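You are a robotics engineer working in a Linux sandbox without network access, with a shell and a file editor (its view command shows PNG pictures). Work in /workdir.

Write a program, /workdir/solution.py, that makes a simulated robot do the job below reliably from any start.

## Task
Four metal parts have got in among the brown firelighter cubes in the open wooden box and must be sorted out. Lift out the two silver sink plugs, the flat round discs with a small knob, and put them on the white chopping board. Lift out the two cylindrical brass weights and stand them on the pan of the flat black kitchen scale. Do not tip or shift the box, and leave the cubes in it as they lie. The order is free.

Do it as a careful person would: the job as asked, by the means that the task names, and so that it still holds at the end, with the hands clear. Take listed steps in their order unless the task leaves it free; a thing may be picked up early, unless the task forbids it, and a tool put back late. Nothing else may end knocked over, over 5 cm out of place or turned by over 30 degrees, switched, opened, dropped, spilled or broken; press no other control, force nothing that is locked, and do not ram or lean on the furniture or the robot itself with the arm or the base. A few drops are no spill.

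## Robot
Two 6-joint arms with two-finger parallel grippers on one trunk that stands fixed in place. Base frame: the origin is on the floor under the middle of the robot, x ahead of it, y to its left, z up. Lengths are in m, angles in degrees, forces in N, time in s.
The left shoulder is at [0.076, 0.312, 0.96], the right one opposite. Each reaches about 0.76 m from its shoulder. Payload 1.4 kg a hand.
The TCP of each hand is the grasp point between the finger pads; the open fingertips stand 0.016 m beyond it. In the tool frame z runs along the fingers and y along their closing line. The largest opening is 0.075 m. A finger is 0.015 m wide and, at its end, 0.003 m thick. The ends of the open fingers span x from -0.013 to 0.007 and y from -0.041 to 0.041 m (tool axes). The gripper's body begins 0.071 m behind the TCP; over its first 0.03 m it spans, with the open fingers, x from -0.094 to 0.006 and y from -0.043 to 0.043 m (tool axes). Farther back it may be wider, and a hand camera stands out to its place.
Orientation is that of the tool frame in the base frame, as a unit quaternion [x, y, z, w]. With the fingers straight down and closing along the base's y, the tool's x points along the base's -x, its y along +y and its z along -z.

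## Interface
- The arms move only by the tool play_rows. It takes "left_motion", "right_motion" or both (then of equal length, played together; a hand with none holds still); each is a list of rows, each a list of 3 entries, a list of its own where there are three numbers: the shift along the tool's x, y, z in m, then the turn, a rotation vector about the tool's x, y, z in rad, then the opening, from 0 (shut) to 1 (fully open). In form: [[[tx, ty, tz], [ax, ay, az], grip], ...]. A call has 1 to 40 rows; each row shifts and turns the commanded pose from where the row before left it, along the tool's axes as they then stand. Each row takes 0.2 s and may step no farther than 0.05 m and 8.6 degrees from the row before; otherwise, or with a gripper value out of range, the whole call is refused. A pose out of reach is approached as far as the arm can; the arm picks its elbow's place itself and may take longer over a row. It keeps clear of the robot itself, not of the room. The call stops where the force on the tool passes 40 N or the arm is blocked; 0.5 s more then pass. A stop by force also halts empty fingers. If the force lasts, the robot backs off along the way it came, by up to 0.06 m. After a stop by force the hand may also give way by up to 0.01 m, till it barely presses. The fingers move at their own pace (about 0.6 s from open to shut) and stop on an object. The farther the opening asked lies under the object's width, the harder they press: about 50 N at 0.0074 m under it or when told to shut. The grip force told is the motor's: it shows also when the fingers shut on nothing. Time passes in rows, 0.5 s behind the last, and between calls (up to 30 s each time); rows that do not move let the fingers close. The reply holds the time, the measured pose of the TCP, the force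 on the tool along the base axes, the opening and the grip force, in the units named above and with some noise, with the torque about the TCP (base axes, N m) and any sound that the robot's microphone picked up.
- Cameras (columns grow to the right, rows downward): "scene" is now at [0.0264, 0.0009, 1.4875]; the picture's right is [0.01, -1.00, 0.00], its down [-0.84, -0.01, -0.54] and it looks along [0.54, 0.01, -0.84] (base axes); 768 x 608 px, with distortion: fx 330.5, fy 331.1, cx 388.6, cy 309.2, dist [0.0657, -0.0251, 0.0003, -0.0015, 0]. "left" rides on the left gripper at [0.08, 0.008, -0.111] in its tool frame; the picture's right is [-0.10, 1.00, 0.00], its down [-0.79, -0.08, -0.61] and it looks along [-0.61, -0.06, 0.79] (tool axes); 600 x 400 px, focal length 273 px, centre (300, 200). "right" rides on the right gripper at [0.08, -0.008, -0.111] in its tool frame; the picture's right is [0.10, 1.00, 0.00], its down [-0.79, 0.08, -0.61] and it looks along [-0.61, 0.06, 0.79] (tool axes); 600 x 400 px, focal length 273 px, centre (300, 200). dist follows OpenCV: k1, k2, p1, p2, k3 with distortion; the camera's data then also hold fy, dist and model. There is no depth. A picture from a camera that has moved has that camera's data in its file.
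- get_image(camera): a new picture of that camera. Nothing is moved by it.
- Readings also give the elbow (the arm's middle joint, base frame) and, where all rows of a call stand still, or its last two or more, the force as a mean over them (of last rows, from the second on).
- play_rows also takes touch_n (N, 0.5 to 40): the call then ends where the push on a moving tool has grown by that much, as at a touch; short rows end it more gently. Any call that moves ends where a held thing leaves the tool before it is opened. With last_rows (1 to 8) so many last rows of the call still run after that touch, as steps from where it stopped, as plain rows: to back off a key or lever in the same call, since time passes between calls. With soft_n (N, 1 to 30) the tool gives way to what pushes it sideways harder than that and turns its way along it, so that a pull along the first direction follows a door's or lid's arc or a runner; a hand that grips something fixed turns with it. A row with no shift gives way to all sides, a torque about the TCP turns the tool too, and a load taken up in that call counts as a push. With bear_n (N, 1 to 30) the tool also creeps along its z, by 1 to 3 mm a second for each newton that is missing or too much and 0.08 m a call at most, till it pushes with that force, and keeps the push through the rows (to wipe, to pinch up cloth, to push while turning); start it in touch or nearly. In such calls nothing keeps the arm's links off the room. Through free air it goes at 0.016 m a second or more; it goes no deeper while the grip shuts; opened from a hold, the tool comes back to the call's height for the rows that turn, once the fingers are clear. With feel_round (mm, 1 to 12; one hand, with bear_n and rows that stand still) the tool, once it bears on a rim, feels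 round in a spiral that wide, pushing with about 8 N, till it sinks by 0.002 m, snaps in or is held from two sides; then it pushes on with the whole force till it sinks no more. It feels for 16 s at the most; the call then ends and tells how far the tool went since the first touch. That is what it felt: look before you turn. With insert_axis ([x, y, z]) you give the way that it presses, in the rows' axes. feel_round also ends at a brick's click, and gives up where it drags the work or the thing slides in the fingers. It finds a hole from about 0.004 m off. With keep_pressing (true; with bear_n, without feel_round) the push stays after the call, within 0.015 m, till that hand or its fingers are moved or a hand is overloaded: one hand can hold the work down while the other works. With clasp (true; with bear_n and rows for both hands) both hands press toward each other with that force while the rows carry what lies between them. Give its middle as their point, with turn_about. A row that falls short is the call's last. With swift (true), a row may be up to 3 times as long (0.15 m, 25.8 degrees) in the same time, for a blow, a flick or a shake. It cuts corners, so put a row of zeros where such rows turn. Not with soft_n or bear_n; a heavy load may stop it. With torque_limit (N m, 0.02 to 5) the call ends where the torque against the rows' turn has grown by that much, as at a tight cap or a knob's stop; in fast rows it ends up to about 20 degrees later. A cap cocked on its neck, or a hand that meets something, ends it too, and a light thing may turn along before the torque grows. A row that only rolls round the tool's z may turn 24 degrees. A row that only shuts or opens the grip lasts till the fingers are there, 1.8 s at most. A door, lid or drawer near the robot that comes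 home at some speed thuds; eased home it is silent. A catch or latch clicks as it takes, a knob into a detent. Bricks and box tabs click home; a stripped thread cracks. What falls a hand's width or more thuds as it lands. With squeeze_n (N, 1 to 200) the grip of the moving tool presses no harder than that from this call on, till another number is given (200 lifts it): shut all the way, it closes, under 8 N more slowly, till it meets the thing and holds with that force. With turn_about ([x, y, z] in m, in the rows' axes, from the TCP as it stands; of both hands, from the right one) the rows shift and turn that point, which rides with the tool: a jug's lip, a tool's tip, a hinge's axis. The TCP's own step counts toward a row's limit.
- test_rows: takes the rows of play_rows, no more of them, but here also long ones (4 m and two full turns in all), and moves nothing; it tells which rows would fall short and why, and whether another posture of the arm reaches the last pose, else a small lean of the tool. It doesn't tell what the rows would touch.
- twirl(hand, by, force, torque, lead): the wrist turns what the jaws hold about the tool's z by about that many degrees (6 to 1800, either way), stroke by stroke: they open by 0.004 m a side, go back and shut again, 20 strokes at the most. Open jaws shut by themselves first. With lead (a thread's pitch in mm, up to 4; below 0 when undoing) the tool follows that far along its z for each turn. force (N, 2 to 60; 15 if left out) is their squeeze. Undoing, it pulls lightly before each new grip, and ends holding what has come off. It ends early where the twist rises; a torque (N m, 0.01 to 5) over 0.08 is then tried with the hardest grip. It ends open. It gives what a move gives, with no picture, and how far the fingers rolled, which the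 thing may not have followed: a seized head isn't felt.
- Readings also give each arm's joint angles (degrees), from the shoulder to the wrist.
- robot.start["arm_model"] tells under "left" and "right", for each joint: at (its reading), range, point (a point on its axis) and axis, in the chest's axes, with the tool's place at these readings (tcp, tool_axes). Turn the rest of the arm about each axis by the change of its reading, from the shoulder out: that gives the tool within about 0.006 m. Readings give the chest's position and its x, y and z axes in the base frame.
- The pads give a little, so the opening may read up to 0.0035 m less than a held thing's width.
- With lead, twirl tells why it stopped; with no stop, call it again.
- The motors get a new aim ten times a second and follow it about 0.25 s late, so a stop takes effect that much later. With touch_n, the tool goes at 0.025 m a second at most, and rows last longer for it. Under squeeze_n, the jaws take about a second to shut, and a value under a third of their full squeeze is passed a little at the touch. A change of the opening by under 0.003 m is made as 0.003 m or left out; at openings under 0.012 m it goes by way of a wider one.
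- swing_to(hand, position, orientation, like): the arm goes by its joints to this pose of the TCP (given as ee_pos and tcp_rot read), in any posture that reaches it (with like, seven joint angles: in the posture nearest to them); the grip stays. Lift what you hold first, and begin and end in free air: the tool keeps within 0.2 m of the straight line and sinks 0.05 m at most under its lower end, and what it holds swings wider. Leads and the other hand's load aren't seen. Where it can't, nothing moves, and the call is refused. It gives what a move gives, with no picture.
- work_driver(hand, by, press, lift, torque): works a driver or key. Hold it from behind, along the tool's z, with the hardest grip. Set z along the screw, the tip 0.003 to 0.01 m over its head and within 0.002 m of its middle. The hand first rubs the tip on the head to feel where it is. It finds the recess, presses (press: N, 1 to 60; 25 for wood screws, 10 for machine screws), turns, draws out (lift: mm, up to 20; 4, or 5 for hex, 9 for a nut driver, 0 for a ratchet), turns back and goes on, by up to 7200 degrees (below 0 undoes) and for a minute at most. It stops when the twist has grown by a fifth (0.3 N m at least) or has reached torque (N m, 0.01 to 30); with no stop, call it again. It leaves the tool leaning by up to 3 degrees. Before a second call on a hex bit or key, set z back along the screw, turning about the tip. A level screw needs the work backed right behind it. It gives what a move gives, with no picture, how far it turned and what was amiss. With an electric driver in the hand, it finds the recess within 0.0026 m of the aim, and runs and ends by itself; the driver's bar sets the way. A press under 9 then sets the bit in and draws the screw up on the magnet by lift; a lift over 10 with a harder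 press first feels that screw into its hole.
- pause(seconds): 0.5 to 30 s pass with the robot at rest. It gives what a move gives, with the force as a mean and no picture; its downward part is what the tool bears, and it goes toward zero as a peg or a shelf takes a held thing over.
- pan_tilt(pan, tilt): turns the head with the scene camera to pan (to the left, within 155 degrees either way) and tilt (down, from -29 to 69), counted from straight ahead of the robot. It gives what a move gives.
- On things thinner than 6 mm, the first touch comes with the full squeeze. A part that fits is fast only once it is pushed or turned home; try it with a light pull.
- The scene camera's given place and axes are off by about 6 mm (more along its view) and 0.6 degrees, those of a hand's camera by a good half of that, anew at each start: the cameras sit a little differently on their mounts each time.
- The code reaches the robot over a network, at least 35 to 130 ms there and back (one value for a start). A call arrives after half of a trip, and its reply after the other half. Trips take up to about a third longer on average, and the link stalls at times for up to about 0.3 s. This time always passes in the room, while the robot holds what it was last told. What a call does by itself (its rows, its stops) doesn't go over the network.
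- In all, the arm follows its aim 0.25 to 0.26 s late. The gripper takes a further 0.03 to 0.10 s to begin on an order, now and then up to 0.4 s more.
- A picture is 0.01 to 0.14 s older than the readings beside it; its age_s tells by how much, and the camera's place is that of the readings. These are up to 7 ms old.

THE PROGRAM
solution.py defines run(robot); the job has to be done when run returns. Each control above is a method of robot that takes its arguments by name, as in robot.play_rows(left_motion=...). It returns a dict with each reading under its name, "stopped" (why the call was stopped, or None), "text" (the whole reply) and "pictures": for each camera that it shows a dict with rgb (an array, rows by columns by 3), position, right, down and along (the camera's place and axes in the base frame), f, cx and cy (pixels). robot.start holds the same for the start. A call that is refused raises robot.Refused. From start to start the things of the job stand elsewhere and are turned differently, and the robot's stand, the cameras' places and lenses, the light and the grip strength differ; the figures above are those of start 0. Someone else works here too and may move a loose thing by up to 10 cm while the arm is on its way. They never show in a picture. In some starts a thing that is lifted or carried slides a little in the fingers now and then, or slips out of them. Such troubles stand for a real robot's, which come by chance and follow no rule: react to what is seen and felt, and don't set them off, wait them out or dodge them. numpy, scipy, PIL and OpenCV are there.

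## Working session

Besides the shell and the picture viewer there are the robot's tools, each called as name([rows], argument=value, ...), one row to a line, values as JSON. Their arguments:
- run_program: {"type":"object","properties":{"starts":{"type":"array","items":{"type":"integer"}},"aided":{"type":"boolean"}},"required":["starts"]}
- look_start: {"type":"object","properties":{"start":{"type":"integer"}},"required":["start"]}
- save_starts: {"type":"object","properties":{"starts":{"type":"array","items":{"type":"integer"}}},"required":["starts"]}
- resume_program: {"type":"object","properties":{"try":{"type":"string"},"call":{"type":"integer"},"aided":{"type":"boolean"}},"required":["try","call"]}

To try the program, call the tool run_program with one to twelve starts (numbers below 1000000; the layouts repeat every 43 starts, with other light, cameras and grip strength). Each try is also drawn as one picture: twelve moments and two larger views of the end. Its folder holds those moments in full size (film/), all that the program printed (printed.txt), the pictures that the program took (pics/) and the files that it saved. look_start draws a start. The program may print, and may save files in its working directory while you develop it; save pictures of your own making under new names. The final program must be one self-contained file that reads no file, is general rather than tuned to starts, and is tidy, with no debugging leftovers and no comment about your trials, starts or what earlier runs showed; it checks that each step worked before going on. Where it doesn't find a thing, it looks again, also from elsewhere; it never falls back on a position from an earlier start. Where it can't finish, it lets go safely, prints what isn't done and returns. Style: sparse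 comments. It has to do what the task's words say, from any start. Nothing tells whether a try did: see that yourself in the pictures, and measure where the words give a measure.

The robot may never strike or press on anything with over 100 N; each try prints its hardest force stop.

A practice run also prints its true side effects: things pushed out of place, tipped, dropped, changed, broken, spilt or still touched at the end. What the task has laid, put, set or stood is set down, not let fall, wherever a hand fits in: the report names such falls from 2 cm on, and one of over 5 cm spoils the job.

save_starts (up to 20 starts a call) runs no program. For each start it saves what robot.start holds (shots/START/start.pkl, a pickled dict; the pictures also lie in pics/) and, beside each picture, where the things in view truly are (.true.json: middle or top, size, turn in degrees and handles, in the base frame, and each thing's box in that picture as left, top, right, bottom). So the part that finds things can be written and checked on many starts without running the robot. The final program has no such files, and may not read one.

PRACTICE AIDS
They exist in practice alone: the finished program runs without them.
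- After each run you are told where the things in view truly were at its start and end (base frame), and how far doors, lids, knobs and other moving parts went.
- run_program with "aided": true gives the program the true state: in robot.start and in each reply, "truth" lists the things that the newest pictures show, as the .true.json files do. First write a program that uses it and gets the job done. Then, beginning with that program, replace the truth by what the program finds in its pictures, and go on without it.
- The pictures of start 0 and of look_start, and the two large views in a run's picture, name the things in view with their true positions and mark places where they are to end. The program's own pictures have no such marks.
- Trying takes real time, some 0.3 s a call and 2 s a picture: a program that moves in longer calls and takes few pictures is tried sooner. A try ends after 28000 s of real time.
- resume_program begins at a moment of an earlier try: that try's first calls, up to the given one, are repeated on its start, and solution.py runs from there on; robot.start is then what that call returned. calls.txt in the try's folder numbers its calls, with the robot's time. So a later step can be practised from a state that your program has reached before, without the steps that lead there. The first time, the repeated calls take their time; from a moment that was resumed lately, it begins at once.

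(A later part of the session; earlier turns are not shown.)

```bash
cd /workdir; cat src/b_see.py
```

```text
# ---------------------------------------------------------------- pictures

def sample(image, pixels):
    shape = pixels.shape[:-1]
    n = int(np.prod(shape))
    table = np.zeros((n // 1024 * 1024 + 1024, 2), np.float32)
    table[:n] = pixels.reshape(-1, 2).clip(-9, 9999)
    values = cv2.remap(image, table.reshape(-1, 1024, 2), None, cv2.INTER_LINEAR)
    return values.reshape((-1,) + image.shape[2:])[:n].reshape(shape + image.shape[2:])


def blur(image, sigma):
    return cv2.GaussianBlur(image, (0, 0), sigma)


class View:
    """An undistorted picture and its camera's pose."""

    def __init__(self, picture):
        self.rgb = picture["rgb"].astype(np.float32)
        self.eye = np.array(picture["position"], float)
        u, _, vt = np.linalg.svd(np.array([picture[k] for k in ("right", "down", "along")], float).T)
        self.axes = u @ vt
        self.f, self.centre = picture["f"], np.array([picture["cx"], picture["cy"]], float)
        if "dist" in picture:
            ideal = np.array([[self.f, 0, self.centre[0]], [0, self.f, self.centre[1]], [0, 0, 1]])
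            real = ideal.copy()
            real[1, 1] = picture.get("fy", self.f)
            maps = cv2.initUndistortRectifyMap(real, np.array(picture["dist"], float), None, ideal,
                                               self.rgb.shape[1::-1], cv2.CV_32FC1)
            self.rgb = cv2.remap(self.rgb, *maps, cv2.INTER_CUBIC).clip(0, 255)
        self.free = np.zeros(self.rgb.shape[:2], np.float32)
        self.free[2:-2, 2:-2] = 1
        r, g, b = cv2.split(blur(self.rgb, 0.8))
        self.wood = np.clip((r - b - 10) / (0.25 * r + 12), 0, 1) * np.clip((r - g) / (0.08 * r + 3), 0, 1)
        self.light = np.log(blur(self.rgb, 0.6).mean(2) + 10)
        self.tensor = None

    def pixels(self, points):
        v = (points - self.eye) @ self.axes
        return self.centre + self.f * v[..., :2] / np.maximum(v[..., 2:], 1e-3)

    def normals(self, points, along):
        u = self.pixels(points)
        t = unit(self.pixels(points + 1e-4 * along) - u)
        return u, np.stack([-t[..., 1], t[..., 0]], -1)


# ---------------------------------------------------------------- box, board and scale

def search(feature, score, period):
    """Best Frame for a score made of a feature's means over rectangles, seen from above."""
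    middle, yaws = np.array([0.6, 0.0]), np.arange(0, period, 4) * DEG
    for step, reach, slack in ((0.005, 0.9, 0.65), (0.0015, 0.27, 0.015)):
        g = np.arange(-round(reach / step), round(reach / step) + 1) * step
        plane = grid(g, g).reshape(len(g), len(g), 2)
        above = feature(middle + plane)
        allowed = (np.linalg.norm(plane, axis=2) < slack)
        best = (-np.inf, None)
        for yaw in yaws:
            turn = cv2.getRotationMatrix2D((len(g) // 2, len(g) // 2), -yaw / DEG, 1)
            turned = cv2.warpAffine(above, turn, above.shape[:2])

            def mean(x, y, hx, hy):
                size = (2 * int(hy / step) + 1, 2 * int(hx / step) + 1)
                return np.roll(cv2.blur(turned, size), (-round(x / step), -round(y / step)), (0, 1))

            xy = middle + plane @ rz(yaw)[:2, :2].T
            values = np.where(allowed & (np.abs(xy[..., 0] - 0.6) < 0.35), score(mean), -np.inf)
            k = np.unravel_index(values.argmax(), values.shape)
            if values[k] > best[0]:
                best = (values[k], Frame(xy[k], yaw))
        if best[1] is None:
            break
        middle, yaws = best[1].origin[:2], best[1].yaw + np.arange(-3, 3.1, 0.75) * DEG
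    return best


def at_height(view, image, xy, z):
    return sample(image, view.pixels(np.dstack([xy, np.full(xy.shape[:2], z)])))


def side_steps(mean, half, band):
    """How much a feature rises into a rectangle across each of its sides."""
    hx, hy = half
    return np.array([mean(s * (hx - band), 0, band, hy) - mean(s * (hx + band), 0, band, hy) for s in (-1, 1)]
                    + [mean(0, s * (hy - band), hx, band) - mean(0, s * (hy + band), hx, band) for s in (-1, 1)])


def find_box(view, camera_spread):
    """The box, and the turn and shift of the camera that its known shape asks for."""
    def feature(xy):
        return np.minimum(at_height(view, view.wood, xy, RIM), at_height(view, view.wood, xy, COUNTER))

    value, box = search(feature, lambda mean: mean(0, 0, *BOX) + side_steps(mean, BOX, 0.01).mean(0), 180)
    if value < 1.0:
        return None, None
    pivot = box.origin + RIM * UP
    A = np.eye(6)
    A[3:, :3] = np.cross(np.eye(3), pivot - view.eye).T
    box_spread = np.diag(np.array([1e-4, 1e-4, 5 * DEG, 0.03, 0.03, 1e-4]) ** 2)
    spread = A @ camera_spread @ A.T + box_spread
    x, _, share, _ = fit_box(view, box, pivot, spread, (6, 4, 3, 3))
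    print("box", round(float(value), 2), round(share, 2))  # DEV
    if share < 0.65:
        return None, None
    y = np.linalg.solve(spread, x)
    moved = box_spread @ y
    return Frame(pivot - moved[3:], box.yaw - moved[2]), camera_spread @ A.T @ y


def find_board(view):
    white = np.log(blur(view.rgb, 0.7).min(2) + 25)

    def score(mean):
        steps = np.clip(side_steps(mean, BOARD, 0.008), -1, 1.5)
        return steps.mean(0) + steps.min(0) + mean(0, 0, *BOARD) - np.log(255)

    value, board = search(lambda xy: at_height(view, white, xy, BOARD_TOP), score, 180)
    print("board", round(float(value), 2))  # DEV
    return board if value > 0.3 else None


def find_scale(view):
    pale = np.log(blur(view.rgb, 0.6)[..., 1:].min(2) + 20)

    def score(mean):
        pan = mean(*PAN_MIDDLE[:2], 0.04, 0.06)
        around = [mean(0, -0.062, 0.032, 0.007), mean(0, -0.106, 0.032, 0.004),
                  mean(0.039, -0.0855, 0.005, 0.013), mean(-0.039, -0.0855, 0.005, 0.013)]
        display = mean(0, -0.0855, 0.031, 0.013) - np.maximum(np.max(around, 0), pan)
        beside = np.maximum(mean(0, 0.077, 0.03, 0.005), mean(0, 0.103, 0.03, 0.005))
        logo = mean(0, 0.09, 0.022, 0.004) - np.maximum(beside, pan)
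        return np.minimum(display, 2 * logo) + 0.5 * (display + logo)

    value, scale = search(lambda xy: at_height(view, pale, xy, SCALE_TOP), score, 360)
    print("scale", round(float(value), 2))  # DEV
    return scale if value > 0.7 else None


FOOT, SKYLINE, LIP, CORNER = range(4)


def box_edges(box, eye):
    """Points on the box's visible rounded edges, with directions, wood sides and kinds."""
    eye, half, radius = box.local(eye), np.array([0.0746, 0.15]), 0.0028
    rows = []

    def add(a, za, b, zb, inward, kind):
        a, b = np.r_[a, za], np.r_[b, zb]
        n = round(np.linalg.norm(b - a) / 0.005)
        side = unit(np.cross(b - a, a - eye))
        side *= np.sign(side @ inward)
        points = a + (b - a) * np.linspace(0.08, 0.92, n)[:, None] - radius * side
        rows.append(np.hstack([points, np.tile(np.r_[unit(b - a), side, kind], (n, 1))]))

    corners = np.array([[1, 1], [-1, 1], [-1, -1], [1, -1]])
    faces = (corners + np.roll(corners, -1, 0)) / 2
    beyond = faces @ eye[:2] - np.abs(faces) @ BOX
    outer, inner = half - radius, half - 0.0074 + radius
    low, high = COUNTER + radius - 0.0004, RIM - radius + 0.0003
    for i, face in enumerate(faces):
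        a, b = corners[i], corners[(i + 1) % 4]
        if beyond[i] > 0:
            add(a * outer, low, b * outer, low, np.r_[-face, 1], FOOT)
        else:
            add(a * outer, high, b * outer, high, np.r_[-face, -1], SKYLINE)
        if beyond[i] > -WALL:
            add(a * inner, high, b * inner, high, np.r_[face, -1], LIP)
        if (beyond[i] > 0) != (beyond[i - 1] > 0):
            add(a * outer, COUNTER, a * outer, RIM, np.r_[-a, 0], CORNER)
    e = np.vstack(rows)
    return box.world(e[:, :3]), e[:, 3:6] @ box.axes.T, e[:, 6:9] @ box.axes.T, e[:, 9]


def edges_in_view(view, box):
    points, along, inward, kinds = box_edges(box, view.eye)
    u, n = view.normals(points, along)
    n *= np.sign(((view.pixels(points + 1e-4 * inward) - u) * n).sum(1))[:, None]
    ahead = (points - view.eye) @ view.axes[:, 2] > 0.03
    return points[ahead], u[ahead], n[ahead], kinds[ahead]


def measure_edges(view, u, n, kinds, reach):
    """Offset along each normal to the likeliest box edge, and the trust in it."""
    s = np.arange(-reach - 4, reach + 4.01, 0.5)
    t = np.stack([-n[:, 1], n[:, 0]], 1)
    pixels = u[:, None, None] + s[:, None, None] * n[:, None, None] + np.array([[-2], [0], [2]]) * t[:, None, None]
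    wood, colour, light, free = (sample(im, pixels).mean(2) for im in (view.wood, view.rgb, view.light, view.free))
    k = np.arange(8, len(s) - 8)

    def band(profile, first, last):
        return np.mean([profile[:, k + m] for m in range(first, last + 1)], 0)

    slope = np.linalg.norm(colour[:, 2:] - colour[:, :-2], axis=2)
    sharp = np.sqrt(slope[:, k - 1] / (np.linalg.norm(colour[:, k], axis=2) + 40))
    into_wood = np.clip(band(wood, 3, 8) - band(wood, -8, -3), 0, 1)
    onto_lip = np.clip(2 * (band(light, 2, 4) - band(light, -4, -2)), 0, 1) * band(wood, 2, 5)
    value = np.where((kinds == LIP)[:, None], onto_lip, into_wood) * sharp
    value *= (band(free, -7, 7) > 0.99) * np.exp(-0.5 * (s[k] / reach) ** 2)
    window = k[value.argmax(1)][:, None] + np.arange(-4, 5)
    peak = np.take_along_axis(slope, window - 1, 1)
    peak = np.clip(peak - 0.5 * peak.max(1, keepdims=True), 0, None) + 1e-9
    top = value.max(1)
    return (s[window] * peak).sum(1) / peak.sum(1), np.clip(top / 0.15, 0, 1) * (top > 0.03)


def likely_turns(view, box, count):
    """Turns of the camera that lay the box's outline on the wood in the picture."""
    _, u, n, kinds = edges_in_view(view, box)
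    u, n = u[kinds != LIP], n[kinds != LIP]
    rays = np.c_[(u - view.centre) / view.f, np.ones(len(u))]
    angles = np.arange(-8, 8.1, 0.8)
    turns = grid(angles, angles, np.arange(-6, 7, 3)) * DEG
    v = np.einsum("kji,nj->kni", Rotation.from_rotvec(turns).as_matrix(), rays)
    u = view.centre + view.f * v[..., :2] / v[..., 2:]
    wood = blur(view.wood, 2)
    free = sample(view.free, u + 5 * n) * sample(view.free, u - 5 * n)
    value = ((sample(wood, u + 5 * n) - sample(wood, u - 5 * n) - 0.1) * free).sum(1)
    for _ in range(count):
        best = turns[value.argmax()]
        value[np.linalg.norm(turns - best, axis=1) < 2.9 * DEG] = -np.inf
        yield view.axes @ best


def fit_box(view, box, pivot, spread, reaches, start=np.zeros(6)):
    """Turn about the pivot and shift that fit the camera to the box; the view is left as it was.

    Also gives the fit's information matrix, and the share and number of edge points that agree.
    """
    eye, axes, prior, x = view.eye, view.axes, np.linalg.inv(spread), start

    def place():
        view.axes, view.eye = rot(x[:3]) @ axes, pivot + rot(x[:3]) @ (eye - pivot) + x[3:]

    for reach in reaches:
        place()
        points, u, n, kinds = edges_in_view(view, box)
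        offset, trust = measure_edges(view, u, n, kinds, reach)
        target, seen = u + offset[:, None] * n, sample(view.free, u) > 0.99
        for _ in range(5):
            place()
            u = view.pixels(points)
            miss = ((target - u) * n).sum(1)
            depth = np.maximum((points - view.eye) @ view.axes[:, 2:], 0.02)
            g = np.c_[view.f * n, -((u - view.centre) * n).sum(1)] / depth @ view.axes.T
            J = -np.c_[np.cross(points - pivot - x[3:], g), g]
            weight = trust * np.where(kinds == FOOT, 0.4, 1) / (1 + (miss / (0.2 * reach)) ** 2) ** 2 / 4
            information = J.T @ (weight[:, None] * J)
            x = x + np.linalg.solve(information + prior, J.T @ (weight * miss) - prior @ x)
    view.eye, view.axes = eye, axes
    agreeing = ((np.abs(miss) < 1.3) & (trust > 0.1)).sum()
    return x, information, agreeing / max(1, seen.sum()), agreeing
```

```bash
cd /workdir; cat src/c_parts.py src/d_arm.py
```

```text
# ---------------------------------------------------------------- fingers and parts

FINGER_OUTLINE = np.array([[7.5, 41.2, 11], [7.5, 42, 1], [7.5, 44.3, -9], [7.5, 50, -25.5], [7.5, 59, -45.7],
                           [0.5, 37.5, 13], [-5.5, 37.5, 10], [-11, 37.5, 5.8], [-26, 37.5, -15]]) / 1000
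FINGER_HULL = np.array([[7, -3, 20], [7, 8, 20], [-12, -3, 20], [-12, 8, 20],
                        [8, 36, -60], [8, -3, -60], [-80, -4, -60], [-80, 36, -60]]) / 1000
HAND_FOCAL, HAND_CENTRE, WIDEST = 272.9, np.array([300.0, 200.0]), 0.075


def hand_pixels(hand, points):
    eye, axes = camera_mount(hand)
    v = (points - eye) @ axes
    return HAND_CENTRE + HAND_FOCAL * v[..., :2] / np.maximum(v[..., 2:], 1e-3)


def free_of_fingers(hand, width):
    free = np.zeros((400, 600), np.float32)
    free[2:275, 2:-2] = 1
    for s in (-1, 1):
        u = hand_pixels(hand, (FINGER_HULL + [0, width / 2, 0]) * [1, s, 1])
        cv2.fillConvexPoly(free, cv2.convexHull(u.round().astype(np.int32)), 0)
    return free


def fit_mount(hand, views):
    """How far the camera sits from its given place, from the outline of the open fingers."""
    slopes = []
    for view in views:
        grey = np.sqrt(blur(view.rgb.mean(2), 0.8) + 5)
        slopes.append(np.dstack([cv2.Sobel(grey, -1, 1, 0), cv2.Sobel(grey, -1, 0, 1)]) / 8)
    pieces = []
    for s in (-1, 1):
        for i in (0, 1, 2, 3, 5, 6, 7):
            a, b = FINGER_OUTLINE[i:i + 2] * [1, s, 1]
            t = hand_pixels(hand, b) - hand_pixels(hand, a)
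            n = max(3, int(np.linalg.norm(t) / 3))
            outward = unit(np.array([t[1], -t[0]])) * np.sign(t[1]) * s * (1 if i < 4 else -1)
            rises = [slope @ outward.astype(np.float32) for slope in slopes]
            response = np.mean([np.tanh(np.maximum(r, -0.4 * r) / 0.8) for r in rises], 0)
            pieces.append((a + (b - a) * ((np.arange(n) + 0.5) / n)[:, None], response))
    shift = np.zeros(3)
    for span, n in (((0.009, 0.009, 0.024), 19), ((0.001, 0.001, 0.003), 9)):
        shifts = shift + grid(*[np.linspace(-a, a, n) for a in span]) @ camera_mount(hand)[1].T
        value = sum(sample(r, hand_pixels(hand, p - shifts[:, None])).sum(1) for p, r in pieces)
        shift = shifts[value.argmax()]
    print("mount", hand, (shift * 1000).round(1), round(value.max() / sum(len(p) for p, _ in pieces), 2))  # DEV
    return shift


def in_sight(box, eye, points, margin=0.0):
    """Whether the box's walls leave the points open to the eye."""
    eye, points = box.local(eye), box.local(points)
    rise = np.maximum(eye[..., 2:] - points[..., 2:], 1e-6)
    at_rim = points + (eye - points) * np.clip((RIM - points[..., 2:]) / rise, 0, 1)
    inside = outside(points, BOX) < 0
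    clear = np.all([outside(points + (at_rim - points) * t, BOX) > margin for t in (0.33, 0.67, 1)], 0)
    return np.where(inside, outside(at_rim, BOX - WALL) < -margin, clear)


def outline_of(kind):
    """Edge points of an upright part: offsets toward the eye, sideways and up, then their directions."""
    rows = []

    def ring(radius, z, first, last, n):
        for a in np.linspace(first, last, n) * DEG:
            rows.append([radius * np.cos(a), radius * np.sin(a), z, -np.sin(a), np.cos(a), 0])

    def flanks(radius, low, high, n):
        rows.extend([0, s * radius, z, 0, 0, 1] for s in (-1, 1) for z in np.linspace(low, high, n))

    if kind is PLUG:
        ring(0.0335, 0.0035, -90, 90, 15)
        ring(0.0335, 0.006, 102, 258, 13)
    else:
        ring(kind.radius, 0.0005, -70, 70, 7)
        flanks(kind.radius, 0.003, kind.shoulder - 0.002, 6)
        ring(kind.radius - 0.0005, kind.shoulder - 0.0005, -100, 100, 9)
    ring(kind.knob - 0.0003, kind.knob_low + 0.002, -90, 90, 8)
    ring(kind.knob - 0.0005, kind.height - 0.0015, 90, 270, 8)
    return np.array(rows)


def edge_tensor(view):
    if view.tensor is None:
        colour = np.log(blur(view.rgb, 0.9) + 14)
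        gx, gy = (cv2.Sobel(colour, -1, *d) / 8 for d in ((1, 0), (0, 1)))
        view.tensor = blur(np.dstack([(gx * gx).sum(2), (gx * gy).sum(2), (gy * gy).sum(2)]), 0.7)
    return view.tensor


def evidence(view, box, kind, feet):
    """Summed edge agreement for a part standing at each place, and the weight of what shows."""
    shape = outline_of(kind)
    toward = unit((view.eye - feet) * [1, 1, 0])
    axes = np.stack([toward, np.cross(UP, toward), np.broadcast_to(UP, toward.shape)], 1)
    points = feet[:, None] + shape[:, :3] @ axes
    u, n = view.normals(points, shape[:, 3:] @ axes)
    xx, xy, yy = np.moveaxis(sample(edge_tensor(view), u), -1, 0)
    across = np.maximum(xx * n[..., 0] ** 2 + 2 * xy * n[..., 0] * n[..., 1] + yy * n[..., 1] ** 2, 0)
    across, along = np.sqrt(across), np.sqrt(np.maximum(xx + yy - across, 0))
    weight = sample(view.free, u) * in_sight(box, view.eye, points, 0.002) / len(shape)
    weight *= np.minimum(1, 0.2 / np.linalg.norm(view.eye - feet, axis=1))[:, None]
    return (weight * (across - along) / (across + along + 0.04)).sum(1), weight.sum(1)


def match(views, box, kind, feet):
    total, weight = np.sum([evidence(view, box, kind, feet) for view in views], 0)
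    return total / (weight + 0.3)


# ---------------------------------------------------------------- arms

PAD = np.array([0.0, 0.0, 0.006])
AIRBORNE = RIM + 0.018


def hand_shape(hand, width):
    """Points on the gripper and its camera, in tool axes."""
    z = np.arange(0.016, -0.072, -0.004)
    thick = np.interp(-z, [-0.016, 0, 0.01, 0.025, 0.046, 0.06], [0.003, 0.0045, 0.007, 0.0125, 0.0215, 0.026])
    top = np.interp(-z, [-0.016, -0.005, 0.015, 0.03, 0.06], [0.003, -0.012, -0.026, -0.043, -0.07])
    fingers = [np.c_[x + 0 * z, s * (width / 2 + y) + 0 * z, z]
               for s in (-1, 1) for x, y in ((0.007, 0), (0.007, thick), (top, 0.002))]
    eye, axes = camera_mount(hand)
    body = grid([0.006, -0.094], np.linspace(-0.05, 0.05, 5), [-0.071, -0.101])
    stalk = grid(np.arange(-0.01, 0.08, 0.008), eye[1] + np.array([-0.008, 0.008]), [-0.107, -0.125])
    side = np.array([-0.0145, 0, 0.0145])
    return np.vstack(fingers + [body, stalk, eye + (grid(side, side, side[::2]) - [0, 0, 0.012]) @ axes.T])


def placed(pose, points):
    return pose[0][..., None, :] + points @ np.swapaxes(pose[1], -1, -2)


class Arm:
    """One arm. Poses are true ones; the gap to the readings is learnt from views of the box."""

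    PRIOR = np.array([1.6 * DEG] * 6 + [1.0 * DEG] * 3 + [0.006] * 3 + [0.007] * 3)
    DRIFT = np.array([0.0] * 6 + [0.2 * DEG] * 3 + [0.001] * 3 + [0.0] * 3)

    def __init__(self, robot, hand):
        self.robot, self.hand = robot, hand
        self.errors, self.spread = np.zeros(15), np.diag(self.PRIOR**2)
        self.camera_shift, self.finger_views = np.zeros(3), []
        self.grip, self.load, self.held = 1.0, np.zeros((0, 3)), None
        self.take_in(robot.start)
        self.command, self.lag = self.q, np.zeros(6)

    def take_in(self, reply):
        axes = Rotation.from_quat(reply[self.hand + "_tcp_rot"]).as_matrix()
        self.q = inverse(self.hand, np.array(reply[self.hand + "_ee_pos"]), axes)
        self.width = reply[self.hand + "_width"]

    def pose_at(self, q, errors=None):
        e = self.errors if errors is None else errors
        p, R = forward(self.hand, q + e[:6])
        true = R @ rot(e[6:9])
        return p + R @ e[9:12] + e[12:] - true @ self.camera_shift, true

    def joints_for(self, pose):
        e = self.errors
        R = pose[1] @ rot(e[6:9]).T
        p = pose[0] + pose[1] @ self.camera_shift - R @ e[9:12] - e[12:]
        return inverse(self.hand, p, R) - e[:6]

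    def true_joints(self, pose):
        return inverse(self.hand, pose[0] - self.errors[12:], pose[1])

    def spare(self, pose):
        """How far the nearest joint, as read or in truth, is from its limit."""
        q = np.stack([self.joints_for(pose), self.true_joints(pose)])
        return np.minimum(q - LOWEST, HIGHEST - q).min((0, -1))

    @property
    def pose(self):
        return self.pose_at(self.q)

    def shape(self):
        return np.vstack([hand_shape(self.hand, self.width), self.load])

    def run_rows(self, rows):
        for first in range(0, len(rows), 40):
            reply = self.robot.play_rows(**{self.hand + "_motion": rows[first:first + 40]})
            self.take_in(reply)
            if reply["stopped"]:
                self.command = self.q + self.lag
                raise Trouble(f"the {self.hand} arm stopped: {reply['stopped']}")
            if self.held and abs(self.width - self.held) > 0.004:
                raise Trouble("the part has slipped")

    def unseen(self, q):
        """Joint motion that the readings hide; it is large near full stretch and follows slowly."""
        true = self.true_joints(self.pose_at(q))
        bend = min(q[2], true[2]) - FORE_BEND
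        return np.r_[true - q, np.sqrt(bend**2 + 0.35) - bend]

    def steer(self, way, step):
        """Leads the arm through joint readings, allowing for its lag."""
        rows, unseen = [], self.unseen(self.q)
        for q in way:
            command = q + self.lag
            command[2] = max(command[2], FORE_BEND + 4 * DEG)
            (p0, R0), (p1, R1) = forward(self.hand, self.command), forward(self.hand, command)
            turn, before, unseen = rotvec(R0.T @ R1), unseen, self.unseen(q)
            n = 1 + int(max(np.linalg.norm(p1 - p0) / step, np.linalg.norm(turn) / (7 * DEG),
                            np.abs(unseen - before).max() / (0.8 * DEG)))
            rows += [[((R0 @ rot(turn * i / n)).T @ (p1 - p0) / n).tolist(), (turn / n).tolist(), self.grip]
                     for i in range(n)]
            self.command = command
        self.run_rows(rows)

    def step_to(self, pose, step=0.008):
        """One move; part of what the arm misses it by is made up in the next."""
        q = self.joints_for(pose)
        self.steer([q], step)
        self.lag = np.clip(self.lag + 0.6 * (q - self.q), -6 * DEG, 6 * DEG)
        STEPS.append((self.hand, q, self.command, self.q, self.pose[0] - pose[0], self.held))  # DEV
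        return self.pose[0] - pose[0]

    @property
    def push(self):
        """How far the command lies below the hand."""
        return forward(self.hand, self.q)[0][2] - forward(self.hand, self.command)[0][2]

    def lower(self, poses):
        """Follows the poses down and goes on till what is held rests on something."""
        bottom, axes = poses[-1]
        trail = []
        for pose in poses + [(bottom - k * 0.003 * UP, axes) for k in range(1, 12)]:
            self.step_to(pose)
            height, push = self.pose[0][2], self.push
            if push > 0.004 and any(push - p > max(0.012, 3 * (z - height)) for z, p in trail):
                return
            if height < bottom[2] + 0.03:
                trail.append((height, push))
            elif push > 0.03:
                break
        raise Trouble("the part did not come to rest where it should")

    def travel(self, pose, step=0.04):
        """Goes by the joints, with everything kept above the box."""
        start, end, shape = self.q, self.joints_for(pose), self.shape()
        n = 1 + int(max(np.abs(end - start).max() / (6 * DEG), np.linalg.norm(pose[0] - self.pose[0]) / step))
        way = [start + (end - start) * i / n for i in range(1, n + 1)]
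        for q in way[:-1]:
            while placed(self.pose_at(q), shape)[:, 2].min() < AIRBORNE:
                q[1] -= 0.3 * DEG
        self.lag = np.array([0, -0.5, -0.5, 0, 0, 0]) * DEG * (2 if self.held else 1)
        self.steer(way, 0.045)

    def set_width(self, width):
        self.grip = min(1.0, width / WIDEST)
        self.run_rows([[[0, 0, 0], [0, 0, 0], self.grip]])

    def unfold(self):
        p, R = self.pose
        self.steer([self.joints_for((np.array([p[0] - 0.03, p[1], max(p[2], AIRBORNE + 0.03)]), R @ ry(-0.4)))], 0.03)
        self.park()

    def park(self):
        heading = 30 * DEG * SIDE[self.hand]
        self.travel((arm_base(self.hand) + rz(heading) @ [0.26, 0, 0.16], tool(heading, 45 * DEG)))

    def snap(self):
        """A picture, posed as well as is known, and the joint angles that go with it."""
        view = View(self.robot.get_image(camera=self.hand)["pictures"][self.hand])
        view.free = free_of_fingers(self.hand, self.width)
        eye, axes = camera_mount(self.hand)
        R = view.axes @ axes.T
        q = inverse(self.hand, view.eye - R @ eye, R)
        if self.width > WIDEST - 0.001 and len(self.finger_views) < 4:
            self.finger_views.append(view)
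            self.camera_shift = fit_mount(self.hand, self.finger_views)
        self.pose_view(view, q)
        return view, q

    def pose_view(self, view, q):
        (p, R), (eye, axes) = self.pose_at(q), camera_mount(self.hand)
        view.eye, view.axes = p + R @ (eye + self.camera_shift), R @ axes

    def look(self, box):
        """Takes a picture of the box and learns from it; None if the box does not fit."""
        view, q = self.snap()
        p, R = self.pose_at(q)
        J = np.array([np.r_[rotvec(R1 @ R.T), p1 - p] / 1e-5
                      for p1, R1 in (self.pose_at(q, self.errors + 1e-5 * e) for e in np.eye(15))]).T
        spread = self.spread + np.diag(self.DRIFT**2)
        expected = J @ spread @ J.T
        fits = [fit_box(view, box, p, expected, (10, 6, 4, 3, 3))]
        if fits[0][2] < 0.85:
            for turn in likely_turns(view, box, 3):
                start = np.r_[turn, (view.eye - p) - rot(turn) @ (view.eye - p)]
                fits.append(fit_box(view, box, p, expected, (14, 10, 6, 4, 3, 3), start))
        x, information, share, count = max(fits, key=lambda fit: fit[3])
        surprise = np.sqrt(x @ np.linalg.solve(expected, x))
        print("look", self.hand, len(fits), round(share, 2), count, round(surprise, 1), (x[:3] / DEG).round(1), (x[3:] * 1000).round(1))  # DEV
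        LOG.append(dict(hand=self.hand, q=q, view=view, box=box, share=share, width=self.width))  # DEV
        if share < 0.6 or count < 40 or surprise > 9:
            return None
        gain = spread @ J.T @ np.linalg.inv(expected)
        left_over = np.linalg.inv(information + np.linalg.inv(expected))
        self.errors = self.errors + gain @ x
        self.spread = spread - gain @ (expected - left_over) @ gain.T
        self.pose_view(view, q)
        return view

    def lookout(self, box, points, weights, turn=0):
        """The pose from which the camera best sees the points and the box, and how well it sees each."""
        rng = np.random.default_rng(turn)
        free = cv2.erode(free_of_fingers(self.hand, WIDEST), np.ones((31, 31), np.uint8))
        shape, base, (eye, _) = hand_shape(self.hand, WIDEST), arm_base(self.hand), camera_mount(self.hand)
        outline = grid([-1, 0, 1], [-1, -0.5, 0, 0.5, 1])
        outline = outline[np.abs(outline).max(1) == 1] * BOX
        rim = box.world(np.c_[outline, np.full(len(outline), RIM)])
        middle = weights @ points / weights.sum()
        bearing = np.arctan2(*(middle - base)[1::-1])
        swing, back, z, yaw, tilt, roll = rng.uniform([-25, 0.0, 1.03, -45, 10, -105],
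                                                      [25, 0.28, 1.19, 45, 75, 105], (20000, 6)).T
        radius = min(np.linalg.norm((middle - base)[:2]), 0.7) - back
        p = base + rz(bearing + swing * DEG)[:, :, 0] * radius[:, None] + (z - base[2])[:, None] * UP
        R = tool(bearing + (swing + yaw) * DEG, tilt * DEG, roll * DEG)
        fine = (self.spare((p, R)) > 0) & (self.joints_for((p, R))[:, 2] > 45 * DEG)
        fine[fine] = placed((p[fine], R[fine]), shape[::3])[..., 2].min(1) > AIRBORNE + 0.025
        p, R, roll = p[fine], R[fine], roll[fine]
        shown = sample(free, hand_pixels(self.hand, (np.vstack([points, rim]) - p[:, None]) @ R))
        eyes = (p + R @ eye)[:, None]
        near = np.minimum(1, 0.19 / np.linalg.norm(eyes - points, axis=2))
        sight = shown[:, :len(points)] * in_sight(box, eyes, points) * near
        framed = np.minimum(shown[:, len(points):].mean(1), 0.85)
        k = np.argmax(sight @ weights / weights.sum() + 0.8 * framed - np.abs(roll) / 500)
        return (p[k], R[k]), sight[k]
```

```bash
cd /workdir; cat src/e_plan.py src/f_job.py src/z_dev.py
```

```text
# ---------------------------------------------------------------- planning

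TILTS = np.arange(14, 70, 2) * DEG
RISES = np.array([0, 3, 7, 13, 21, 31, 43, 55, 67, 79, 91, 103, 115, 127, 139]) / 1000
JAW_ROOM = 0.013
RELAY_COST = 3.0


@dataclass
class Way:
    """Poses from a part's standing place up into free air."""
    arm: Arm
    grip: tuple
    foot: np.ndarray
    tilt: float
    poses: list
    cost: float
    gap: float


def part_shape(kind):
    """The middle of a part's foot, then points round its body."""
    turns = np.arange(12) * 30 * DEG
    rings = [np.c_[kind.radius * np.cos(turns), kind.radius * np.sin(turns), np.full(12, z)]
             for z in (0.0, kind.shoulder)]
    return np.vstack([np.zeros(3)] + rings)


def in_hand(kind, grip, tilt):
    return (part_shape(kind) - grip[0] * UP) @ tool(0 * tilt, tilt) + PAD


def above(side, top):
    """Distance from a prism, given the distances from its side and its top."""
    return np.hypot(np.maximum(side, 0), np.maximum(top, 0)) + np.minimum(np.maximum(side, top), 0)


class Scene:
    def __init__(self):
        self.box = self.board = self.scale = None
        self.parts = [Part(kind) for kind in (PLUG, PLUG, HEAVY, LIGHT)]
        self.vacated = []

    def ground(self, point):
        for frame, half, top in ((self.box, BOX, FLOOR), (self.scale, SCALE, SCALE_TOP), (self.board, BOARD, BOARD_TOP)):
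            if outside(frame.local(point), half) < 0:
                return top
        return COUNTER

    def clearance(self, points, low, moving):
        """Least gap to the surroundings; points marked low may come near what the part stands on."""
        z, from_box = points[..., 2], outside(self.box.local(points), BOX - WALL / 2)
        gap = above(np.abs(from_box) - WALL / 2, z - RIM)
        for part in self.parts:
            if part is not moving and part.foot is not None:
                r = np.hypot(points[..., 0] - part.foot[0], points[..., 1] - part.foot[1])
                for radius, top in ((part.kind.radius, part.kind.shoulder), (part.kind.knob, part.kind.height)):
                    gap = np.minimum(gap, above(r - radius, z - part.foot[2] - top))
        points, z = points[..., ~low, :], z[..., ~low]
        grounds = [z - COUNTER, above(from_box[..., ~low], z - CUBE_TOP),
                   above(outside(self.scale.local(points), SCALE), z - SCALE_TOP - 0.002),
                   above(outside(self.board.local(points), BOARD), z - BOARD_TOP)]
        return np.minimum(gap.min(-1), np.min(grounds, (0, -1)))

    def goal_spots(self, kind):
        """Places to set a part down, with costs that favour the middle but leave room for a second."""
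        if kind.goal == "scale":
            xy = grid(*[[-0.044, -0.03, -0.015, 0, 0.015, 0.03, 0.044]] * 2)
            xy = xy[np.abs(xy).max(1) > 0.025]
            cost = (np.abs(xy) > 0.04).sum(1) * 0.6
            return self.scale.world(np.c_[xy, np.full(len(xy), SCALE_TOP)] + PAN_MIDDLE), cost
        xy = grid([-0.078, -0.055, 0, 0.055, 0.078], [-0.128, -0.105, -0.055, 0, 0.055, 0.105, 0.128])
        cost = (np.abs(xy) > BOARD - 0.06).sum(1) * 1.2
        return self.board.world(np.c_[xy, np.full(len(xy), BOARD_TOP)]), cost

    def at_goal(self, part):
        if part.foot is None:
            return False
        if part.kind.goal == "scale":
            return outside(self.scale.local(part.foot) - PAN_MIDDLE, PAN) < -part.kind.radius
        return outside(self.board.local(part.foot), BOARD) < -part.kind.radius

    def resting_spots(self, part):
        """Free places near the box where one arm can leave a part for the other."""
        corners = grid([-1, 1], [-1, 1], [0])
        things = ((self.box, BOX), (self.board, BOARD), (self.scale, SCALE))
        hull = cv2.convexHull(np.vstack([f.world(corners * np.r_[half, 0])[:, :2] for f, half in things]).astype(np.float32))
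        margin, spots = part.kind.radius + 0.015, []
        for spot in self.box.world(grid(np.arange(-0.24, 0.25, 0.03), np.arange(-0.33, 0.34, 0.03), [0])):
            from_box, from_board, from_scale = (outside(f.local(spot), half) for f, half in things)
            on_pan = outside(self.scale.local(spot) - PAN_MIDDLE, PAN) < -part.kind.radius
            on_counter = cv2.pointPolygonTest(hull, tuple(spot[:2]), True) > margin - 0.015
            if margin < from_box < 0.16 and (on_pan or from_board < -margin
                                             or on_counter and min(from_board, from_scale) > margin):
                spots.append(np.r_[spot[:2], self.ground(spot)])
        return np.array(spots + [foot for foot, kind in self.vacated if kind.radius >= part.kind.radius]).reshape(-1, 3)

    def ways(self, arm, part, grip, spots, costs=0.0, gripped_at=None, per_spot=False):
        """For each tilt, the cheapest way between free air and the part standing on one of the spots."""
        k, swerve, tilt = grid(np.arange(len(spots)), np.arange(-48, 49, 8) * DEG, TILTS).T
        k = k.astype(int)
        offset = spots[k] - arm_base(arm.hand)
        heading = np.arctan2(offset[:, 1], offset[:, 0]) + swerve
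        load = in_hand(part.kind, grip, tilt if gripped_at is None else np.full(len(k), gripped_at))
        hanging = (load - PAD) @ np.swapaxes(tool(heading, tilt), 1, 2)
        pad = spots[k] - np.c_[hanging[:, 0, :2], hanging[..., 2].min(1)]
        hand = hand_shape(arm.hand, grip[1] + JAW_ROOM)
        low = np.r_[(hand[:, 2] > -0.022), np.ones(load.shape[1], bool)]

        def pose_of(pad, heading, tilt):
            R = tool(heading, tilt)
            return pad - R @ PAD, R

        def points_of(pose, rows):
            return np.concatenate([placed(pose, hand), placed(pose, load[rows])], 1)

        def price(gap):
            return np.where(gap > 0.0015, (np.maximum(0.011 - gap, 0) / 0.003) ** 2, np.inf)

        spare = arm.spare(pose_of(pad, heading, tilt))
        cost = (np.broadcast_to(costs, len(spots))[k] + 0.5 * (swerve / (40 * DEG)) ** 2 + 0.5 * (tilt / (60 * DEG)) ** 2
                + np.maximum(1 - spare / (12 * DEG), 0) ** 2)
        rows = np.flatnonzero(spare > 0)
        rough = cost[rows] + np.concatenate([[]] + [
            price(self.clearance(points_of(pose_of(pad[r], heading[r], tilt[r]), r), low, part))
            for r in np.array_split(rows, len(rows) // 1000 + 1)])
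        rows = rows[np.argsort(rough)[:np.isfinite(rough).sum()]]
        if not len(rows):
            return []
        group = tilt + 2 * k * per_spot
        rows = np.concatenate([rows[group[rows] == g][:2 if per_spot else 10] for g in np.unique(group[rows])])
        slope, rows = np.tile([0, 0.3, 0.7], len(rows)), np.repeat(rows, 3)

        tilts, gap, steps = tilt[rows], np.full(len(rows), np.inf), []
        rising, length = np.ones(len(rows), bool), np.zeros(len(rows), int)
        for rise in RISES:
            at = pad[rows] + rise * (UP - slope[:, None] * rz(heading[rows])[:, :, 0])
            while True:
                pose = pose_of(at, heading[rows], tilts)
                short = rising & (arm.spare(pose) < 0)
                if not np.any(short & (tilts < 80 * DEG)):
                    break
                tilts = tilts + short * DEG
            points = points_of(pose, rows)
            gap[rising] = np.minimum(gap[rising], self.clearance(points[rising], low, part))
            gap[short] = 0
            length += rising
            rising &= ~short & (points[..., 2].min(1) < AIRBORNE)
            steps.append(pose)
        total = cost[rows] + price(gap * ~rising) + 0.3 * slope + 0.5 * ((tilts - tilt[rows]) / (20 * DEG)) ** 2
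        best = {}
        for i in np.argsort(-total):
            if np.isfinite(total[i]):
                poses = [(p[i], R[i]) for p, R in steps[:length[i]]]
                best[group[rows[i]]] = Way(arm, grip, spots[k[rows[i]]], tilt[rows[i]], poses, total[i], gap[i])
        return list(best.values())

    def plan(self, arms, part):
        """The cheapest way to move a part toward its goal: cost, pick, and the spots to take it to."""
        kind, goal, best = part.kind, self.goal_spots(part.kind), (np.inf, None, None)
        picks, puts = {arm: [] for arm in arms}, {arm: [] for arm in arms}
        for grip in kind.grips:
            if grip[2] < best[0]:
                for arm in arms:
                    picks[arm] += self.ways(arm, part, grip, part.foot[None])
                    puts[arm] += self.ways(arm, part, grip, *goal)
                    cost, pick = best_pair(kind, picks[arm], puts[arm])
                    best = min(best, (cost, pick, None), key=first)
        spots = self.resting_spots(part)
        for giver, taker in (arms, arms[::-1]):
            if best[0] > RELAY_COST + 2 and picks[giver] and puts[taker] and len(spots):
                leaves, takes = ([way for grip in kind.grips for way in self.ways(arm, part, grip, spots, per_spot=True)]
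                                 for arm in (giver, taker))
                for spot in spots:
                    there, back = ([way for way in ways if np.array_equal(way.foot, spot)] for ways in (leaves, takes))
                    cost, pick = best_pair(kind, picks[giver], there)
                    cost += RELAY_COST + best_pair(kind, back, puts[taker])[0] + 5 * max(0, outside(self.box.local(spot), BOX))
                    best = min(best, (cost, pick, spot), key=first)
        return best


def first(items):
    return items[0]


def lean_cost(kind, gripped_at, put):
    lean = abs(put.tilt - gripped_at) / kind.slack
    return 2.5 * lean**2 if lean < 1.35 else np.inf


def best_pair(kind, picks, puts):
    pairs = [(pick.cost + put.cost + pick.grip[2] + lean_cost(kind, pick.tilt, put), pick)
             for pick in picks for put in puts if pick.grip == put.grip]
    return min(pairs, key=first, default=(np.inf, None))


# ---------------------------------------------------------------- the job

HEAD_SPREAD = np.diag([0.6 * DEG] * 3 + [0.007] * 3) ** 2
HEAD_AIMS = ((-3, 48), (-20, 45), (15, 45), (0, 35), (0, 62))
FOUND = 0.18


class Job:
    def __init__(self, robot):
        self.robot, self.scene = robot, Scene()
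        self.arms = [Arm(robot, hand) for hand in SIDE]
        self.head_error = None

    def head_view(self):
        view = View(self.robot.get_image(camera="scene")["pictures"]["scene"])
        if self.head_error is None:
            error = find_box(view, HEAD_SPREAD)[1]
            if error is None:
                return view
            self.head_error = error.reshape(2, 3) @ view.axes
        turn, shift = self.head_error @ view.axes.T
        view.axes, view.eye = rot(turn) @ view.axes, view.eye + shift
        LOG.append(dict(hand="scene", view=view, box=self.scene.box, parts=[(p.kind.name, p.foot) for p in self.scene.parts]))  # DEV
        return view

    def find_things(self):
        scene = self.scene
        for pan, tilt in HEAD_AIMS:
            self.robot.pan_tilt(pan=pan, tilt=tilt)
            view = self.head_view()
            found = find_box(view, HEAD_SPREAD * 1e-4)[0], find_board(view), find_scale(view)
            if all(found):
                scene.box, scene.board, scene.scale = found
                return
        raise Trouble("the box, the board and the scale were not all found")

    def floor_points(self, step):
        xs, ys = (np.arange(-round(h / step), round(h / step) + 1) * step for h in BOX - WALL - 0.012)
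        return self.scene.box.world(grid(xs, ys, [FLOOR]))

    def survey(self, arm, points, count, turn=0):
        views, weights = [], np.ones(len(points))
        arm.set_width(WIDEST)
        for k in range(count + 2):
            pose, sight = arm.lookout(self.scene.box, points, weights, turn + k)
            arm.travel(pose)
            view = arm.look(self.scene.box)
            if view:
                views.append(view)
                weights *= 1 - 0.8 * sight
            if len(views) == count:
                break
        return views

    def refine(self, views, kind, foot, reach):
        for step in (0.002, 0.0005):
            g = np.arange(-reach, reach + 1e-6, step)
            feet = foot + grid(g, g, [0])
            value = match(views, self.scene.box, kind, feet)
            foot, reach = feet[value.argmax()], 0.002
        return foot, value.max()

    def find_parts(self):
        scene, views = self.scene, []
        points = self.floor_points(0.04)
        for arm in self.arms:
            views += self.survey(arm, np.vstack([points, points + 0.025 * UP]), 3)
            arm.park()
        feet = self.floor_points(0.002)
        for part in scene.parts:
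            value = match(views, scene.box, part.kind, feet)
            for other in scene.parts:
                if other.foot is not None:
                    value[np.linalg.norm(feet - other.foot, axis=1) < part.kind.radius + other.kind.radius - 0.004] = 0
            part.foot, value = self.refine(views, part.kind, feet[value.argmax()], 0.002)
            print("found", part.kind.name, (scene.box.local(part.foot)[:2] * 1000).round(1), round(value, 2))  # DEV

    def pick(self, part, planned):
        scene, arm, kind = self.scene, planned.arm, part.kind
        views = self.survey(arm, part.foot + part_shape(kind) + 0.005 * UP, 1, 10 + 3 * part.failures)
        foot, value = self.refine(views, kind, part.foot, 0.012)
        print("inspect", kind.name, ((foot - part.foot) * 1000).round(1), round(value, 2))  # DEV
        part.foot = foot
        way = min(scene.ways(arm, part, planned.grip, foot[None]), key=lambda w: w.cost + abs(w.tilt - planned.tilt) / (4 * DEG))
        print("pick", arm.hand, round(way.tilt / DEG), round(way.gap * 1000, 1), len(way.poses))  # DEV
        arm.set_width(way.grip[1] + JAW_ROOM)
        arm.travel(way.poses[-1])
        arm.step_to(way.poses[-1])
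        arm.step_to(way.poses[-1])
        arm.look(scene.box)
        for pose in way.poses[::-1]:
            miss = arm.step_to(pose)
            if arm.push > 0.025:
                raise Trouble("the hand is blocked")
        for _ in range(6):
            if np.abs(miss).max() < 0.0012:
                break
            miss = arm.step_to(way.poses[0])
        arm.set_width(0)
        print("grip", (miss * 1000).round(1), arm.width, ((arm.pose[0] - way.poses[0][0]) * 1000).round(1))  # DEV
        if abs(arm.width - way.grip[1] + 0.001) > 0.003:
            raise Trouble("the part is not in the fingers")
        arm.held, arm.load = arm.width, in_hand(kind, way.grip, way.tilt)
        for pose in way.poses[1:] + way.poses[-1:]:
            arm.step_to(pose)
        if foot[2] == FLOOR:
            scene.vacated.append((foot, kind))
        LOG.append(dict(hand=arm.hand, view=arm.snap()[0], box=scene.box, width=arm.width, share=0, held=kind.name))  # DEV
        return way

    def put(self, part, picked, spot):
        scene, arm, kind = self.scene, picked.arm, part.kind
        spots = scene.goal_spots(kind) if spot is None else (spot[None], 0.0)
        way = min(scene.ways(arm, part, picked.grip, *spots, picked.tilt), key=lambda w: w.cost + lean_cost(kind, picked.tilt, w))
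        print("put", arm.hand, round(way.tilt / DEG), round(way.gap * 1000, 1), len(way.poses), way.foot.round(3))  # DEV
        arm.travel(way.poses[-1], 0.03)
        arm.step_to(way.poses[-1])
        LOG.append(dict(hand=arm.hand, view=arm.snap()[0], box=scene.box, width=arm.width, share=0, held=kind.name))  # DEV
        self.head_view()  # DEV
        bottom = way.poses[0][0]
        arm.lower(way.poses[::-1])
        print("touch", ((arm.pose[0] - bottom) * 1000).round(1), round(arm.push * 1000, 1))  # DEV
        arm.held, arm.load = None, np.zeros((0, 3))
        arm.set_width(way.grip[1] + JAW_ROOM)
        part.foot, arm.lag = way.foot, np.zeros(6)
        for pose in way.poses[1:]:
            arm.step_to(pose)

    def sort(self):
        for arm in self.arms:
            arm.unfold()
        self.find_things()
        self.find_parts()
        for _ in range(10):
            waiting = [part for part in self.scene.parts if not self.scene.at_goal(part)]
            plans = [(*self.scene.plan(self.arms, part), part) for part in waiting]
            cost, way, spot, part = min(plans, key=first, default=(np.inf, None, None, None))
            if way is None:
                break
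            self.put(part, self.pick(part, way), spot)
            way.arm.park()
            self.head_view()


def run(robot):
    Job(robot).sort()


LOG, STEPS, TEXT = [], [], []
_print = print


def print(*a):
    TEXT.append(' '.join(map(str, a)))
    if a[0].split()[0] not in ('look', 'found', 'inspect', 'grip', 'pick', 'put', 'touch', 'mount', 'box', 'board', 'scale', 'dev'):
        _print(*a)


_run = run


def run(robot):
    import pickle, traceback
    try:
        _run(robot)
    except Exception:
        print('dev', traceback.format_exc()); _print(traceback.format_exc().splitlines()[-1][:150])
    out = [dict(l, view=dict(rgb=l['view'].rgb.astype(np.uint8), eye=l['view'].eye, axes=l['view'].axes, f=l['view'].f, centre=l['view'].centre), box=l['box'] and (l['box'].origin, l['box'].yaw)) for l in LOG]
    pickle.dump(dict(looks=out, steps=STEPS), open('log.pkl', 'wb'))
    open('log.txt', 'w').write('\n'.join(TEXT) + '\n')
```

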